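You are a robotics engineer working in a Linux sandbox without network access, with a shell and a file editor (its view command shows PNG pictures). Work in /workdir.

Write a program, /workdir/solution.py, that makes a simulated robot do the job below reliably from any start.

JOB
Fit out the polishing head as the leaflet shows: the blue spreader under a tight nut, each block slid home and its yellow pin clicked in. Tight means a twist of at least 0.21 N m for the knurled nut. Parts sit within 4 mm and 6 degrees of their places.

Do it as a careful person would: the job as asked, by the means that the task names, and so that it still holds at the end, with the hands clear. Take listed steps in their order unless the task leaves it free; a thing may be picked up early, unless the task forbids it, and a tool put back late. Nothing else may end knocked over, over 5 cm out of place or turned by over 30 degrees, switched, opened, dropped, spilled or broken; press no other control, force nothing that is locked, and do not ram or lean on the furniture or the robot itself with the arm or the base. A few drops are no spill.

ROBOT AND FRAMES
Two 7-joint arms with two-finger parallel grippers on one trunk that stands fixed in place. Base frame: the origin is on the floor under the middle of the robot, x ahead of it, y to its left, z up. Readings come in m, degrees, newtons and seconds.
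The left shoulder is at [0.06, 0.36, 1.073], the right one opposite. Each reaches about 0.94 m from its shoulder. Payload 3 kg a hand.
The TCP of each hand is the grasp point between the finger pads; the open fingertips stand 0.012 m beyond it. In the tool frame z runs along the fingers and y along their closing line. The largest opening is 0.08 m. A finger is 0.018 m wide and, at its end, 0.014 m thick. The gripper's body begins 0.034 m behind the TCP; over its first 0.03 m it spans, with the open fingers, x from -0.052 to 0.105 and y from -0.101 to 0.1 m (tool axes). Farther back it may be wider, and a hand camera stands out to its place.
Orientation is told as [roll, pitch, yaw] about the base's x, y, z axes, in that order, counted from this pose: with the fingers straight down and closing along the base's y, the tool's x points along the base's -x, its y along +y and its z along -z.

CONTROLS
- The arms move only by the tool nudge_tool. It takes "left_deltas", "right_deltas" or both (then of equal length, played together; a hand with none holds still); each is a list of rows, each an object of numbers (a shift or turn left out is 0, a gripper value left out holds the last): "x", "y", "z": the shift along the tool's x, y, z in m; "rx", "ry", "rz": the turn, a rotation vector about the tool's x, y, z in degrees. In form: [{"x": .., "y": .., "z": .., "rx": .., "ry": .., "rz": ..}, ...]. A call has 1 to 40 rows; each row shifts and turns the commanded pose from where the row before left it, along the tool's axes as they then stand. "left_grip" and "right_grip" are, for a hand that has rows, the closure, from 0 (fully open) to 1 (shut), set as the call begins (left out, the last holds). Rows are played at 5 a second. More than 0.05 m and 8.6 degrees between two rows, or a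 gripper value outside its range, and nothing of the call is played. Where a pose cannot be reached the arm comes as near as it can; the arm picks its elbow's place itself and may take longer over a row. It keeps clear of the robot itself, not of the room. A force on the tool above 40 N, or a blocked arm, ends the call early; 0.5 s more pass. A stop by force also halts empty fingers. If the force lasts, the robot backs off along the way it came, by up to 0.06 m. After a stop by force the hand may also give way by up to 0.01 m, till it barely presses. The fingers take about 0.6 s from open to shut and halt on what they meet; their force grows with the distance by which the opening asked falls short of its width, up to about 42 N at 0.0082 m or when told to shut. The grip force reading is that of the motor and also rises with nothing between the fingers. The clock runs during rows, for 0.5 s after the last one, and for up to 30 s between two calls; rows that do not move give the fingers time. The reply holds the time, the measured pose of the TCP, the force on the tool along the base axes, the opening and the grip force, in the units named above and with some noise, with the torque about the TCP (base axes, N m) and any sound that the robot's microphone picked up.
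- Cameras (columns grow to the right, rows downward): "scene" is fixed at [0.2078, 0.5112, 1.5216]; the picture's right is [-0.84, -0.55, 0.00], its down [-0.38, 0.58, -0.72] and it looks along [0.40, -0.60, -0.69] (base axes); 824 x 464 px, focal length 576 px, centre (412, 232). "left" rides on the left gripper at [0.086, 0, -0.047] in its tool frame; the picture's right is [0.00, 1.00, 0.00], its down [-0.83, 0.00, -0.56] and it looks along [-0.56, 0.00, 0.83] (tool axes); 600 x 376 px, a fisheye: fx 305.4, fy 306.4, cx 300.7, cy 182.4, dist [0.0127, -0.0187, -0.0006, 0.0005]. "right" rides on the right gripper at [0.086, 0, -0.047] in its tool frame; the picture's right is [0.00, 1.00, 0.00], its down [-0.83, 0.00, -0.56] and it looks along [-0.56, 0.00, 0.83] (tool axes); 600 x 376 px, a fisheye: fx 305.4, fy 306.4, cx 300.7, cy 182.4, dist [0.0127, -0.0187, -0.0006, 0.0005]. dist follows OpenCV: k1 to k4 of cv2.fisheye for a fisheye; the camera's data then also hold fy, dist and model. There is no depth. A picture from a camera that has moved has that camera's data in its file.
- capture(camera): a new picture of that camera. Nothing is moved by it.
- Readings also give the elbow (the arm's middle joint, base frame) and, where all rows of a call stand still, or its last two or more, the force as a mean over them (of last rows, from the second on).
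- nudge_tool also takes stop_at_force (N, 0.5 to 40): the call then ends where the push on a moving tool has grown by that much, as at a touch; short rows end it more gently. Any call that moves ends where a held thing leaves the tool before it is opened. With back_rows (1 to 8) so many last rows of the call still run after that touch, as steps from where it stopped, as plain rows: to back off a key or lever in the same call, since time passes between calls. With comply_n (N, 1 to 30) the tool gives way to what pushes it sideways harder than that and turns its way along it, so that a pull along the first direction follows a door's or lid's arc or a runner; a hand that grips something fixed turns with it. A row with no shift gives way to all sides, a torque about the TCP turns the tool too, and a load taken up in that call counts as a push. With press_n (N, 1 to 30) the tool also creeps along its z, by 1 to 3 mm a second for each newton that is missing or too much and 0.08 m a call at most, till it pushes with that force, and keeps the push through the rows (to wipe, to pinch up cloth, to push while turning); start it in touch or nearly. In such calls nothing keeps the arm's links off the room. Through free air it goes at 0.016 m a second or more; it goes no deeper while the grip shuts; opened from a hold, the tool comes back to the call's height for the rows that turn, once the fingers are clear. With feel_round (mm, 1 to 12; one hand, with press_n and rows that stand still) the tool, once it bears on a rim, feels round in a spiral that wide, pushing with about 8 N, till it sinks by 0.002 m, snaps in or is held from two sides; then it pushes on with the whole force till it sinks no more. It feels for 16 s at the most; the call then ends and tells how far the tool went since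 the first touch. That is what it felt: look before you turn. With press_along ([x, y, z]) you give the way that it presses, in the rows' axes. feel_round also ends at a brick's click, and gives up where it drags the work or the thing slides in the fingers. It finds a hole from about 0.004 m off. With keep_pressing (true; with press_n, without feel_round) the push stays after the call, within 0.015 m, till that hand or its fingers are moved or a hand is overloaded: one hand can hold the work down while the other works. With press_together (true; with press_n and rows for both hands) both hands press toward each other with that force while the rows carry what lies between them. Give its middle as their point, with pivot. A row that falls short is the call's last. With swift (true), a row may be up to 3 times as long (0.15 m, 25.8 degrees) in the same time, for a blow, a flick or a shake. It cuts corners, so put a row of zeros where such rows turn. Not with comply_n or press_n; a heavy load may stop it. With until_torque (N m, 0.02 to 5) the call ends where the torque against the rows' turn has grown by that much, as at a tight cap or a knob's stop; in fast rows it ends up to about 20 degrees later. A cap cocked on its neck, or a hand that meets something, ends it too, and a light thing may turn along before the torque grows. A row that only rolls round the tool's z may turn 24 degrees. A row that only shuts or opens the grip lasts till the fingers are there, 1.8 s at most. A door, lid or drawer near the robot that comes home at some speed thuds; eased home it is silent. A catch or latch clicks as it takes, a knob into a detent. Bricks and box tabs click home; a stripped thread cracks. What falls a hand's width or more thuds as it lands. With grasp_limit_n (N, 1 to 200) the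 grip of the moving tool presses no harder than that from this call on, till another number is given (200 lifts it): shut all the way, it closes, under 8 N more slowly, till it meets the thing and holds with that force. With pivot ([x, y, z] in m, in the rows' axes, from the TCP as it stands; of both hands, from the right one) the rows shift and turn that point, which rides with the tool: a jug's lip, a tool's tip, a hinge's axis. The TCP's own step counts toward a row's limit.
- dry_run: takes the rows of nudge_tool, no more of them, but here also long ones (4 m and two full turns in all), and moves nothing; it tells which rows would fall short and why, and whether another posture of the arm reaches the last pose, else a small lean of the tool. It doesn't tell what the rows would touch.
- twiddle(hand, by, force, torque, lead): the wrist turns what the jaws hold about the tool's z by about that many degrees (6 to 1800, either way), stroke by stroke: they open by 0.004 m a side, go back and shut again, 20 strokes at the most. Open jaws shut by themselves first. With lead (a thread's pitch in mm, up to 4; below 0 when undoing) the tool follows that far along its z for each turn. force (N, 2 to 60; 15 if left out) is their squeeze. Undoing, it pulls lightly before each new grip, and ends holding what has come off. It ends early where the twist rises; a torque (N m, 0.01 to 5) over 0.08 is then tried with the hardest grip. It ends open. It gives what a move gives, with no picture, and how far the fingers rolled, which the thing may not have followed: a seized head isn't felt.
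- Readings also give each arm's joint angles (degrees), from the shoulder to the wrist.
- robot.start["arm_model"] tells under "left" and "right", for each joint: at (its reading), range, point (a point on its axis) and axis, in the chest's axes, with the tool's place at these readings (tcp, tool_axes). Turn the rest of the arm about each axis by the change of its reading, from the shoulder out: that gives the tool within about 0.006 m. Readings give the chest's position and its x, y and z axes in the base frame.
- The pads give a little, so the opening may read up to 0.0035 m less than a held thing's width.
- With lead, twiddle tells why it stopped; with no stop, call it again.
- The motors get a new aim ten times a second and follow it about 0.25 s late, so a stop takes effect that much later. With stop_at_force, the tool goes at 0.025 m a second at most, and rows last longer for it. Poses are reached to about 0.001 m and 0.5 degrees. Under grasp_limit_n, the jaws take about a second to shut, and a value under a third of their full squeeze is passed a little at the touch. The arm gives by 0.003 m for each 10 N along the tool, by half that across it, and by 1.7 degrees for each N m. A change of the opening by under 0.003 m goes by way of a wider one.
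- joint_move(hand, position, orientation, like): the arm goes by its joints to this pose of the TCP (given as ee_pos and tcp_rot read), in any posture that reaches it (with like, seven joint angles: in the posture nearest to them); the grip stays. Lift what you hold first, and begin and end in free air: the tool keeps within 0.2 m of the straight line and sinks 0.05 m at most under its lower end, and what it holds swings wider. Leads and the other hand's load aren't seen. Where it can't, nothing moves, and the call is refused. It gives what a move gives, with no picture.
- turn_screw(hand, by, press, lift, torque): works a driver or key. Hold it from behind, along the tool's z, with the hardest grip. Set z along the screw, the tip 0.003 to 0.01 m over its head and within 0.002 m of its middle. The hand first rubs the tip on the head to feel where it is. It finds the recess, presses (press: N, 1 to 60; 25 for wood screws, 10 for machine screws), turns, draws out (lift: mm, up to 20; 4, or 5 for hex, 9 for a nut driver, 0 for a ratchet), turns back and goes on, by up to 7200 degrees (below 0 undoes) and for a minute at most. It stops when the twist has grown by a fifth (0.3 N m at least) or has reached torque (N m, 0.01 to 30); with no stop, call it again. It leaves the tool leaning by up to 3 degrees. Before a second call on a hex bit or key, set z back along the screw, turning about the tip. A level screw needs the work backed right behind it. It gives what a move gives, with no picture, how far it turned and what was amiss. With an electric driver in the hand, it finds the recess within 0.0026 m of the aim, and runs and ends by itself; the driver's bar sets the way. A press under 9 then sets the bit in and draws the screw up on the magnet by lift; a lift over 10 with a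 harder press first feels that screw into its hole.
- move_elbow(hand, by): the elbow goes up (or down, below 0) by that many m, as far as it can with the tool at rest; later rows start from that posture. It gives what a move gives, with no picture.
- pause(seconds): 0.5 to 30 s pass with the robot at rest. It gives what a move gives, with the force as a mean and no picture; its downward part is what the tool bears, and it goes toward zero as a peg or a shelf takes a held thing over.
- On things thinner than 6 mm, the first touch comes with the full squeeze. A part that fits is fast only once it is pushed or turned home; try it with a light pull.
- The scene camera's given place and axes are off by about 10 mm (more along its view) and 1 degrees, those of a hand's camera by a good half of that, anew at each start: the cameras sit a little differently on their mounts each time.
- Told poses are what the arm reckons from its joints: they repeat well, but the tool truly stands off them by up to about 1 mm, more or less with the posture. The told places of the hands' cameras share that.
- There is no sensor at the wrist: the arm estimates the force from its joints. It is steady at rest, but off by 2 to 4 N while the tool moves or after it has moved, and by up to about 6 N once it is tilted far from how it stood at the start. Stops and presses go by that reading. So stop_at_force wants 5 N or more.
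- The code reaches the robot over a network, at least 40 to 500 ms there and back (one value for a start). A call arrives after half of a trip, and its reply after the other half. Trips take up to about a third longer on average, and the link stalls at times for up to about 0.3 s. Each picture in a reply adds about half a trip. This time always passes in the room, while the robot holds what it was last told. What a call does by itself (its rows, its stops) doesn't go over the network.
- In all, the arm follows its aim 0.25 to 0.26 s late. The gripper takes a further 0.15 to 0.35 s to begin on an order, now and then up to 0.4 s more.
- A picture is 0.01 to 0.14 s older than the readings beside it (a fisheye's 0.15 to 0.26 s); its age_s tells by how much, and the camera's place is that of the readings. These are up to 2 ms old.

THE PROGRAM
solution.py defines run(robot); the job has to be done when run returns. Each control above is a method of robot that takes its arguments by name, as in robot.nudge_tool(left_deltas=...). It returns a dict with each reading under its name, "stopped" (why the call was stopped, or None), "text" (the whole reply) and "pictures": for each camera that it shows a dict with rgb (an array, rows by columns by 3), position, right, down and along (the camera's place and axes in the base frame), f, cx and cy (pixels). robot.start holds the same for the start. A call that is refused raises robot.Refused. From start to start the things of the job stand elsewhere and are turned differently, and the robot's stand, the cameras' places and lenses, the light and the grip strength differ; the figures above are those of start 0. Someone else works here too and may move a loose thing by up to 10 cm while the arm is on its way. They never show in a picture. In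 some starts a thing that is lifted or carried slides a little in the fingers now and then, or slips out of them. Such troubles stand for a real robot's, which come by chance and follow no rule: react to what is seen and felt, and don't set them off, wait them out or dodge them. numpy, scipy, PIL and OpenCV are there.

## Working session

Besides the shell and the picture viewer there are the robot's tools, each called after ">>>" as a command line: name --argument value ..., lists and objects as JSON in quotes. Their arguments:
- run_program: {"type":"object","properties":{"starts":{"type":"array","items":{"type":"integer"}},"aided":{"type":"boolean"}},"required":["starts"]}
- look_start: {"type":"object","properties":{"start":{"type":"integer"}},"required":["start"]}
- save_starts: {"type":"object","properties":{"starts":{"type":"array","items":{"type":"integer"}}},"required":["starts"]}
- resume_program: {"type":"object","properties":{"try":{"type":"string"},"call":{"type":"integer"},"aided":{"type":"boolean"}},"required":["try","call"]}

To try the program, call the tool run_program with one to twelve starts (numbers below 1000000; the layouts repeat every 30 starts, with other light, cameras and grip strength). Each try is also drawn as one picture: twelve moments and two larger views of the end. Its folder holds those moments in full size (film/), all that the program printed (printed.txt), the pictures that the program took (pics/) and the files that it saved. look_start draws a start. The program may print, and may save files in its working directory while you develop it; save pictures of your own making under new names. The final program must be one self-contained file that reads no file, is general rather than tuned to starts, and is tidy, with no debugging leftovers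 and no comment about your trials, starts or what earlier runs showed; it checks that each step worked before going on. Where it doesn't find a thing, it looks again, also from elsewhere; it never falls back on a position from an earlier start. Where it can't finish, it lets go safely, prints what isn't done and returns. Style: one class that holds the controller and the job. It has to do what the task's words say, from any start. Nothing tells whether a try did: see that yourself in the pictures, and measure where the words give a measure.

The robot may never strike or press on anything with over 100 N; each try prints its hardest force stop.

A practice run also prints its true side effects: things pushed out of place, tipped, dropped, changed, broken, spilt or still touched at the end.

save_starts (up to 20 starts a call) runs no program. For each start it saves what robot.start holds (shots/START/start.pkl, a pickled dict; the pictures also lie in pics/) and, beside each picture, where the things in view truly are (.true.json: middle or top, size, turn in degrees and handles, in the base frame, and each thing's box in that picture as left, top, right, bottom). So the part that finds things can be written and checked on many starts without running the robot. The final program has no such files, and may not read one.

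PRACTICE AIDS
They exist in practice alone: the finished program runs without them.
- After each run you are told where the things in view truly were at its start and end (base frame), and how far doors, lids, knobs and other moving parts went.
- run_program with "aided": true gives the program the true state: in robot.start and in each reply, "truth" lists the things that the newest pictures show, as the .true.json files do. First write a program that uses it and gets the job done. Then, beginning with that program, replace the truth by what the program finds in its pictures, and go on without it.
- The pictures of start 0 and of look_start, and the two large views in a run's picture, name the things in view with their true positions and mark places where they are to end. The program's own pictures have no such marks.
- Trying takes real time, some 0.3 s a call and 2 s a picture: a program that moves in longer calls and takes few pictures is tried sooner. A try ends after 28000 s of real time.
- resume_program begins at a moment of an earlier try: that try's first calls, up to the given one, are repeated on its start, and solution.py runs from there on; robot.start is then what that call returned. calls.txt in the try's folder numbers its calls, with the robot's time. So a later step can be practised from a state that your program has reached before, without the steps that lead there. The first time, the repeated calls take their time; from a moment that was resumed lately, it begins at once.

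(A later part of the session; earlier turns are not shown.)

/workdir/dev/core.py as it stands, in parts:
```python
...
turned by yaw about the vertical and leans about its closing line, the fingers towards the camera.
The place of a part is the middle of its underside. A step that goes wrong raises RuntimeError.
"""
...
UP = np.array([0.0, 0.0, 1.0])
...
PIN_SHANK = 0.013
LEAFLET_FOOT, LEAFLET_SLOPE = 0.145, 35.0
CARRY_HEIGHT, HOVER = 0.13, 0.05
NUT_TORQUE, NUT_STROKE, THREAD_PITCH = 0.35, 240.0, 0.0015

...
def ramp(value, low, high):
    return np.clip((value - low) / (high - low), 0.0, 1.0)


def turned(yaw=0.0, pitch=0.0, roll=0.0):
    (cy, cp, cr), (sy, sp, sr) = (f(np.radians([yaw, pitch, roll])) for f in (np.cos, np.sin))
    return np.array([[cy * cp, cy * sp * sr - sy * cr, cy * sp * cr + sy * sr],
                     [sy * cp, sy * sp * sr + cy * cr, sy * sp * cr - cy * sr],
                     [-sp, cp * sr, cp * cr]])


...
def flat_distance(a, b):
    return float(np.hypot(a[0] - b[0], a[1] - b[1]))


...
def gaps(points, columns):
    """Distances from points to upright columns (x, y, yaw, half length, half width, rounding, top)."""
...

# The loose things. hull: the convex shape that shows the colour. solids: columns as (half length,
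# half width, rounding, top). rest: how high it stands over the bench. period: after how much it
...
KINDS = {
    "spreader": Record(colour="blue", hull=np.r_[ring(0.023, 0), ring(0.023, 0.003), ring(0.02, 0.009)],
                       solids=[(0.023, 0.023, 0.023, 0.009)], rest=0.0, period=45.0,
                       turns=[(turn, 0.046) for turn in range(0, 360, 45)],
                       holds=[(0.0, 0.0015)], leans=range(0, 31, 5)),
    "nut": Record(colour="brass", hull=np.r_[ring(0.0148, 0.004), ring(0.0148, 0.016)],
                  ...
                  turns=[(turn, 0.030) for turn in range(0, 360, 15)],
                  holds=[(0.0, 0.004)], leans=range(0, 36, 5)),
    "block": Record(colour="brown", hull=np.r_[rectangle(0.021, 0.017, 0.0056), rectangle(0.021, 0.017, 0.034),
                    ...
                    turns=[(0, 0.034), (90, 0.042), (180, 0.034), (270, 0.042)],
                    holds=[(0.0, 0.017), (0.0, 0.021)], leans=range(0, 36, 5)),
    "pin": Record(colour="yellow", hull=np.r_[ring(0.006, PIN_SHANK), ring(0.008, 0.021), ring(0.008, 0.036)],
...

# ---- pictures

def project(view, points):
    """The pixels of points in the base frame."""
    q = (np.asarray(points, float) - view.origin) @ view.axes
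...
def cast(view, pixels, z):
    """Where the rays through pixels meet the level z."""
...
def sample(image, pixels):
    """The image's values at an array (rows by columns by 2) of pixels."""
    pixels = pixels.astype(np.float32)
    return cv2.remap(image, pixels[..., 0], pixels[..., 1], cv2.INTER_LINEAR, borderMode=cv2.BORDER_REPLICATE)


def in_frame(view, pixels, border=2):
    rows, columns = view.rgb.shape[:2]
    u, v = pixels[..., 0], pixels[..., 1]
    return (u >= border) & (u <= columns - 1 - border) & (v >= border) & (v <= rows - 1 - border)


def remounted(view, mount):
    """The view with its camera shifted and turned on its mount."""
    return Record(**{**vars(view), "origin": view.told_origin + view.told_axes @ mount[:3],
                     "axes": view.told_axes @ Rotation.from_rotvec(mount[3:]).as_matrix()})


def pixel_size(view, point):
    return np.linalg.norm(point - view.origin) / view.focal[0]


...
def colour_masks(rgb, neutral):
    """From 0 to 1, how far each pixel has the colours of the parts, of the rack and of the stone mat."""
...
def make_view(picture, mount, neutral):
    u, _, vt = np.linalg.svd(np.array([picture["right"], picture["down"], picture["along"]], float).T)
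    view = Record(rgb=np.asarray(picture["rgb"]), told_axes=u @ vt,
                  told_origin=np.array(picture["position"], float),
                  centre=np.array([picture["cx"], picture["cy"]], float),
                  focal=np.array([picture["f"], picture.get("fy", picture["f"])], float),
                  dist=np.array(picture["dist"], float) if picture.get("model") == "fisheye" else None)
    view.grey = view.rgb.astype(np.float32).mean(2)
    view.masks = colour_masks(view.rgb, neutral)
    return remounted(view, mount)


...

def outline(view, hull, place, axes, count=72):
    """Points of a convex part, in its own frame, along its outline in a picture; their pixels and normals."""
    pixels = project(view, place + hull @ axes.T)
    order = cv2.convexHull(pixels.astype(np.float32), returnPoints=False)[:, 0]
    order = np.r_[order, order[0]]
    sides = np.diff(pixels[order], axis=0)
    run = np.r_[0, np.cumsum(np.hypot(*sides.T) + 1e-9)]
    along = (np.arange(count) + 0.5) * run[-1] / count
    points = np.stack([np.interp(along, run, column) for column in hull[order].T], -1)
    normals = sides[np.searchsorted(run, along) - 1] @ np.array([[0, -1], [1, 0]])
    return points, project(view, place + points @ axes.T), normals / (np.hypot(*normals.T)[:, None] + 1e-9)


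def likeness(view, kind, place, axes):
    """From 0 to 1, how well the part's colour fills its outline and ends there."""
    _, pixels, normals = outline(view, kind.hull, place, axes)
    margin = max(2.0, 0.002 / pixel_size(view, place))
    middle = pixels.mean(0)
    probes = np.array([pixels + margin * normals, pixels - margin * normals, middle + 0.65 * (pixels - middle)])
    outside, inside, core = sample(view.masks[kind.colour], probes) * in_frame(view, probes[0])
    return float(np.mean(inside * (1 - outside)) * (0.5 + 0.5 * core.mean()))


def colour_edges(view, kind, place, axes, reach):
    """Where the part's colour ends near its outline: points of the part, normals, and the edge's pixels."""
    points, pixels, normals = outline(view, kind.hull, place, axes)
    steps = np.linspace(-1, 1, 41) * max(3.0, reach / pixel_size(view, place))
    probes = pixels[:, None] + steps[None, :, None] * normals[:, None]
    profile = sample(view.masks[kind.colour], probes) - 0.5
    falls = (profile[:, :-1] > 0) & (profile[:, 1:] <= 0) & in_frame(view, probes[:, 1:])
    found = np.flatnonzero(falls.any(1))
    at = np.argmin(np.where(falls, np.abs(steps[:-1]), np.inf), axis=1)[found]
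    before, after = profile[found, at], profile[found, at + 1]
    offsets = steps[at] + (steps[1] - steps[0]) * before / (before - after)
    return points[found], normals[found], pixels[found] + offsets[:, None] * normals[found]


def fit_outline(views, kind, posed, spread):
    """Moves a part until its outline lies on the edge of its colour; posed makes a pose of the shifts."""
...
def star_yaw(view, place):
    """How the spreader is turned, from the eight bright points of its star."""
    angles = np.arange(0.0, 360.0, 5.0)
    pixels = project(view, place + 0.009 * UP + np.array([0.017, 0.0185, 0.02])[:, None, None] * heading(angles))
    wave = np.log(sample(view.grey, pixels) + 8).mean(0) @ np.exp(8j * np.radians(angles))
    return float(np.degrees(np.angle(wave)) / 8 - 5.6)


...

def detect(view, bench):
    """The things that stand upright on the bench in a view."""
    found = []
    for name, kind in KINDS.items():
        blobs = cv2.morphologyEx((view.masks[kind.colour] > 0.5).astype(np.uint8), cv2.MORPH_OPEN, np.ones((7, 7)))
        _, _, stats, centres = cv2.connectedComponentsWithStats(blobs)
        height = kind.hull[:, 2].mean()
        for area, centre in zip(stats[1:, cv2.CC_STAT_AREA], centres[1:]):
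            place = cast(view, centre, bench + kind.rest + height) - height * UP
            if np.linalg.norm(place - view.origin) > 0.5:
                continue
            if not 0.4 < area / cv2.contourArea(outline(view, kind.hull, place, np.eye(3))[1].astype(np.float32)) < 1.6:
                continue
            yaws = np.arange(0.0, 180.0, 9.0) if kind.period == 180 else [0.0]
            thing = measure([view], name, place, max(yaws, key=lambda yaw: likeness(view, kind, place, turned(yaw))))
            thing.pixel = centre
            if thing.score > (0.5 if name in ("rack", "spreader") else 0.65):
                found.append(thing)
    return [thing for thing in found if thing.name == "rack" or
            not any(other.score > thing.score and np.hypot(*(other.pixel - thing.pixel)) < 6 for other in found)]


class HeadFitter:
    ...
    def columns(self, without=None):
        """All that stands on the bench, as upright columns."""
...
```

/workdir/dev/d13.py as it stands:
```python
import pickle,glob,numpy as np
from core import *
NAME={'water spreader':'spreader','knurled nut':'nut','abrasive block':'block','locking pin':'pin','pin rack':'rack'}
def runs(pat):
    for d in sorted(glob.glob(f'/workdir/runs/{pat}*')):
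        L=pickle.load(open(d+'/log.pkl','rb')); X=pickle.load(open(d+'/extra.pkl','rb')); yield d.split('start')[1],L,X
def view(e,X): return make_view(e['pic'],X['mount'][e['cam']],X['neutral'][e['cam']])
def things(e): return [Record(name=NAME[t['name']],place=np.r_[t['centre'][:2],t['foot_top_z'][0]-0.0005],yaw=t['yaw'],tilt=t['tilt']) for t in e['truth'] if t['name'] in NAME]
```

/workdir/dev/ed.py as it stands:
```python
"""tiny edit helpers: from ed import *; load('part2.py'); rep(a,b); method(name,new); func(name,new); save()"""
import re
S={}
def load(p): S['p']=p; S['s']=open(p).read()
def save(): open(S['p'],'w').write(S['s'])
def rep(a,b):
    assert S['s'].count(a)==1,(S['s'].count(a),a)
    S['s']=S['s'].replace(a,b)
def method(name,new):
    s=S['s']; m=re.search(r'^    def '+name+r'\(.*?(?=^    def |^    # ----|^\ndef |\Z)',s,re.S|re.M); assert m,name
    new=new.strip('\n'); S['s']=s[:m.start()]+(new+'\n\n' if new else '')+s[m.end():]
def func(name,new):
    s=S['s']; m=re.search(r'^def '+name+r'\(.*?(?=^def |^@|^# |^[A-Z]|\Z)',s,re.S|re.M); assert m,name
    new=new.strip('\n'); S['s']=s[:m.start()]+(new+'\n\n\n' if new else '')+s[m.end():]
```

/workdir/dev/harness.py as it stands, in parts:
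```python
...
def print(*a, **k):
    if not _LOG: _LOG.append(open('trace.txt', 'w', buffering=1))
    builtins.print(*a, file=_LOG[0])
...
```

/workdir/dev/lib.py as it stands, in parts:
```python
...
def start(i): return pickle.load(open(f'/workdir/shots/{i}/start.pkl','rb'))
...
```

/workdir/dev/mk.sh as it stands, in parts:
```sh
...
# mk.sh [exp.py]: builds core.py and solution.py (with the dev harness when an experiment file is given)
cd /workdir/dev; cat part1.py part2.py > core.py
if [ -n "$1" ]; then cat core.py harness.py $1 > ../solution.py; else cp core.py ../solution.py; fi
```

```bash
cd /workdir/dev; cp part1.py part1_013.py; cp part2.py part2_013.py; cat > e1.py <<'E'
from ed import *
load('part1.py')
rep('''The place of a part is the middle of its underside. A step that goes wrong raises RuntimeError.''',
'''The place of a part is the middle of its underside; one that lies on its side is tilted towards its
yaw. A step that goes wrong raises RuntimeError.''')
rep('LEAFLET_FOOT, LEAFLET_SLOPE = 0.145, 35.0','LEAFLET_FOOT, LEAFLET_SLOPE = 0.14, 35.0')
rep('NUT_TORQUE, NUT_STROKE, THREAD_PITCH = 0.35, 240.0, 0.0015','NUT_TORQUE, NUT_STROKE, THREAD_PITCH = 0.3, 240.0, 0.0015')
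rep('''# The loose things. hull''','''def in_sight(eye, points, columns):
    """Which of the points no column hides from an eye."""
    shares = np.minimum(np.arange(0.003, 0.12, 0.005) / np.linalg.norm(eye - points[0]), 0.9)
    rays = points[:, None] + shares[None, :, None] * (eye - points)[:, None]
    near = columns[np.hypot(*(columns[:, :2] - points[0, :2]).T) - columns[:, 3] < 0.15]
    return (gaps(rays.reshape(-1, 3), near).min(1, initial=1.0) > -0.0005).reshape(len(points), -1).all(1)


# The loose things. hull''')
rep('''holds=[(0.0, 0.0015)], leans=range(0, 31, 5)),''','''holds=[(0.0, 0.0015), (0.006, 0.0015), (-0.006, 0.0015), (0.0, 0.004)], leans=range(0, 31, 5)),''')
rep('''holds=[(0.0, 0.004)], leans=range(0, 36, 5)),''','''holds=[(0.0, 0.004), (0.0, 0.009), (0.006, 0.004), (-0.006, 0.004)], leans=range(0, 36, 5)),''')
rep('''holds=[(0.0, 0.017), (0.0, 0.021)], leans''','''holds=[(0.0, 0.017), (0.0, 0.021), (0.0, 0.025)], leans''')
rep('''

# ---- pictures
''','''

def attitude(thing):
    return turned(thing.yaw, thing.tilt)


def hull_of(thing):
    return thing.place + KINDS[thing.name].hull @ attitude(thing).T


def columns_of(thing):
    """The room that a thing takes up."""
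    solids = KINDS[thing.name].solids
    if thing.tilt:
        length, width = solids[-1][3] / 2, solids[0][1]
        middle = thing.place + length * attitude(thing)[:, 2]
        return [(*middle[:2], thing.yaw, length, width, 0.0, hull_of(thing)[:, 2].max())]
    return [(*thing.place[:2], thing.yaw, *solid[:3], thing.place[2] + solid[3]) for solid in solids]


def changed(record, **fields):
    return Record(**{**vars(record), **fields})


# ---- pictures
''')
func('remounted','''
def remounted(view, mount):
    """The view with its camera shifted and turned on its mount."""
    return changed(view, origin=view.told_origin + view.told_axes @ mount[:3],
                   axes=view.told_axes @ Rotation.from_rotvec(mount[3:]).as_matrix())
''')
rep('''    view.masks = colour_masks(view.rgb, neutral)
''','''    view.masks = colour_masks(view.rgb, neutral)
    view.blockers = np.zeros((0, 7))
''')
func('outline','''
def outline(view, hull, place, axes, count=72):
    """Points of a convex part along its outline in a picture; their pixels and normals; which are in sight."""
    pixels = project(view, place + hull @ axes.T)
    order = cv2.convexHull(pixels.astype(np.float32), returnPoints=False)[:, 0]
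    order = np.r_[order, order[0]]
    sides = np.diff(pixels[order], axis=0)
    run = np.r_[0, np.cumsum(np.hypot(*sides.T) + 1e-9)]
    along = (np.arange(count) + 0.5) * run[-1] / count
    points = np.stack([np.interp(along, run, column) for column in hull[order].T], -1)
    normals = sides[np.searchsorted(run, along) - 1] @ np.array([[0, -1], [1, 0]])
    spots = place + points @ axes.T
    return (points, project(view, spots), normals / (np.hypot(*normals.T)[:, None] + 1e-9),
            in_sight(view.origin, spots, view.blockers))
''')
func('likeness','''
def likeness(view, kind, place, axes):
    """From 0 to 1, how well the part's colour fills its outline and ends there, as far as it is in sight."""
    _, pixels, normals, shown = outline(view, kind.hull, place, axes)
    if not shown.any():
        return 0.0
    margin = max(2.0, 0.002 / pixel_size(view, place))
    middle = pixels[shown].mean(0)
    probes = np.array([pixels + margin * normals, pixels - margin * normals, middle + 0.65 * (pixels - middle)])
    outside, inside, core = (sample(view.masks[kind.colour], probes) * in_frame(view, probes[0]))[:, shown]
    return float(np.mean(inside * (1 - outside)) * (0.5 + 0.5 * core.mean()) * ramp(shown.mean(), 0.1, 0.5))
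''')
rep('''    points, pixels, normals = outline(view, kind.hull, place, axes)
''','''    points, pixels, normals, shown = outline(view, kind.hull, place, axes)
''')
rep('found = np.flatnonzero(falls.any(1))','found = np.flatnonzero(falls.any(1) & shown)')
func('measure','''
def exposure(view, thing):
    """The share of a thing's outline that is in sight."""
    _, pixels, _, shown = outline(view, KINDS[thing.name].hull, thing.place, attitude(thing))
    return float(np.mean(shown & in_frame(view, pixels)))


def measure(views, guess, free_height=False):
    """A thing as the views show it near a guess."""
    def shifted(start, x):
        return changed(start, place=start.place + x[:3] * [1, 1, free_height], yaw=start.yaw + x[3] * turns)

    def fitted(start):
        def posed(x):
            return shifted(start, x).place, attitude(shifted(start, x))

        thing = shifted(start, fit_outline(views, kind, posed, np.array([0.02, 0.02, 0.005, 30.0])))
        return changed(thing, range=np.linalg.norm(thing.place - views[-1].origin),
                       score=min(likeness(view, kind, thing.place, attitude(thing)) for view in views))

    kind = KINDS[guess.name]
    turns = kind.period == 180 or guess.tilt != 0
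    best = fitted(guess)
    if guess.name == "block":
        best = max(best, fitted(changed(best, yaw=best.yaw + 90)), key=lambda thing: thing.score)
    if guess.name == "spreader":
        best.yaw = star_yaw(views[0], best.place)
    return best


def sinking(view, before, kind, place, axes):
    """How far a held part has slid down from its place, by a view of it and one from before."""
    depths = np.arange(-0.003, 0.0141, 0.001)
    scores = [[likeness(v, kind, p - depth * UP, a) for depth in depths] for v, p, a in ((view, place, axes), before)]
    now, then = (np.average(depths, weights=np.maximum(s - 0.85 * s.max(), 0) + 1e-9) for s in np.array(scores))
    return now - then
''')
func('detect','''
def detect(view, bench):
    """The things that stand upright on the bench in a view."""
    found = []
    for name, kind in KINDS.items():
        blobs = cv2.morphologyEx((view.masks[kind.colour] > 0.5).astype(np.uint8), cv2.MORPH_OPEN, np.ones((7, 7)))
        _, _, stats, centres = cv2.connectedComponentsWithStats(blobs)
        height = kind.hull[:, 2].mean()
        for area, centre in zip(stats[1:, cv2.CC_STAT_AREA], centres[1:]):
            place = cast(view, centre, bench + kind.rest + height) - height * UP
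            if np.linalg.norm(place - view.origin) > 0.5:
                continue
            if not 0.4 < area / cv2.contourArea(outline(view, kind.hull, place, np.eye(3))[1].astype(np.float32)) < 1.6:
                continue
            yaws = np.arange(0.0, 180.0, 9.0) if kind.period == 180 else [0.0]
            yaw = max(yaws, key=lambda yaw: likeness(view, kind, place, turned(yaw)))
            thing = measure([view], Record(name=name, place=place, yaw=yaw, tilt=0.0, pixel=centre))
            if thing.score > (0.5 if name in ("rack", "spreader") else 0.65):
                found.append(thing)
    return [thing for thing in found if thing.name == "rack" or
            not any(other.score > thing.score and np.hypot(*(other.pixel - thing.pixel)) < 6 for other in found)]
''')
save()
E
python3 e1.py; cat part1.py part2.py > core.py
cat > t27.py <<'E'
"""offline test of sinking()"""
from d13 import *
import sys
def toolpose(p):
    u,_,vt=np.linalg.svd(np.array([p['right'],p['down'],p['along']],float).T); C=u@vt
    M=np.array([[0,1,0],[-0.829,0,-0.559],[-0.559,0,0.829]]).T
    T=C@np.linalg.inv(M); return np.array(p['position'])-T@[0.086,0,-0.047],T
for st,L,X in runs(sys.argv[1]):
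    out=[]
    for i,e in enumerate(L[:-1]):
        if e['tag'].endswith('lifted') and L[i+1]['tag'].endswith('bring'):
            g,b=L[i-1],L[i+1]
            t,T=toolpose(g['pic']); t2,T2=toolpose(b['pic'])
            c=[x for x in things(g) if np.linalg.norm(x.place-t)<0.05 and x.name!='rack']
            c2=[x for x in things(b) if np.linalg.norm(x.place-t2)<0.06 and x.name!='rack']
            if not c or not c2: out.append('?'); continue
            x=min(c,key=lambda x:flat_distance(x.place,t)); x2=min(c2,key=lambda x:flat_distance(x.place,t2))
            off=(x.place-t)@T; A=T.T@turned(x.yaw)
            p2=t2+T2@off; true=p2[2]-x2.place[2]
            s=sinking(view(b,X),(view(g,X),x.place,turned(x.yaw)),KINDS[x.name],p2,T2@A)
            out.append(f'{x.name[0]} {s*1e3:.1f}/{true*1e3:.1f}')
    print(st,' | '.join(out))
E
python3 t27.py 013
```

```text
0 s 5.7/5.4
12 s 0.2/0.3 | n -0.2/33.0 | b 0.0/0.5 | b 0.1/0.1 | b 0.1/-0.2 | b -0.0/0.0 | p -0.2/0.0 | p 0.6/0.3 | p 0.1/-0.4
13 s 0.3/-0.1 | n 10.0/10.3 | n -0.6/-0.2 | b 0.1/-0.4 | b 0.0/0.4 | b 0.4/-0.1 | b 0.2/0.6 | p -1.5/-0.4 | p -0.1/0.3 | p 3.3/-0.4
14 s 0.4/0.1 | n -0.2/34.3 | b -0.5/0.3 | b 0.1/0.4 | b 0.1/0.5 | b 0.5/0.7 | p -1.1/0.5 | p -2.2/-0.2 | p -1.0/-0.2 | p 2.9/-0.6
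15 n -0.6/0.0 | b 0.0/-0.2
18 s 0.2/0.1 | n 0.1/32.9 | b -1.4/0.2 | b 0.5/0.6 | b 0.1/-0.3 | b 0.0/0.3 | p -3.3/0.3 | p -2.6/0.4 | p -1.5/0.9 | p 2.3/-0.1
2 n -0.1/0.6 | b -1.2/0.3 | b -0.0/-0.0 | b 1.4/-0.6
24 n -0.1/-0.0 | b -0.8/0.1 | b 1.0/-0.1 | b 1.1/0.1 | b 0.3/0.0 | p 0.6/-0.2 | p 0.7/0.2 | p 0.4/0.2
3 s 1.0/0.1 | n -0.1/0.1 | b 0.0/-0.0 | b 0.2/0.2 | b 0.4/0.4 | b 0.8/0.4 | p -1.7/-0.0 | p -2.0/-0.1 | p -0.5/-0.3 | p 0.0/0.0
6 s -0.0/-0.2 | n -0.3/-0.3 | b 0.2/-0.5 | b 0.1/-0.3 | b 0.7/0.2 | b 0.1/-0.0 | p -1.8/-0.1 | p -0.8/0.7 | p -1.0/-0.2 | p 2.8/0.4
7 s -0.3/-0.2 | n 0.1/33.1 | b -0.0/0.4 | b -0.0/-0.1 | b -0.1/0.9 | b -0.4/0.2 | p -0.3/0.3 | p 0.2/-0.6 | p 0.0/-0.5 | p 3.1/-0.1
8 s 0.1/-0.0 | n -0.2/-0.1 | b -0.2/0.2 | b 0.2/-0.1 | b 0.1/-0.0 | b 0.2/-0.5 | p -2.7/-0.1 | p 0.2/1.8 | p -2.9/-0.0 | p 3.0/-0.1
```

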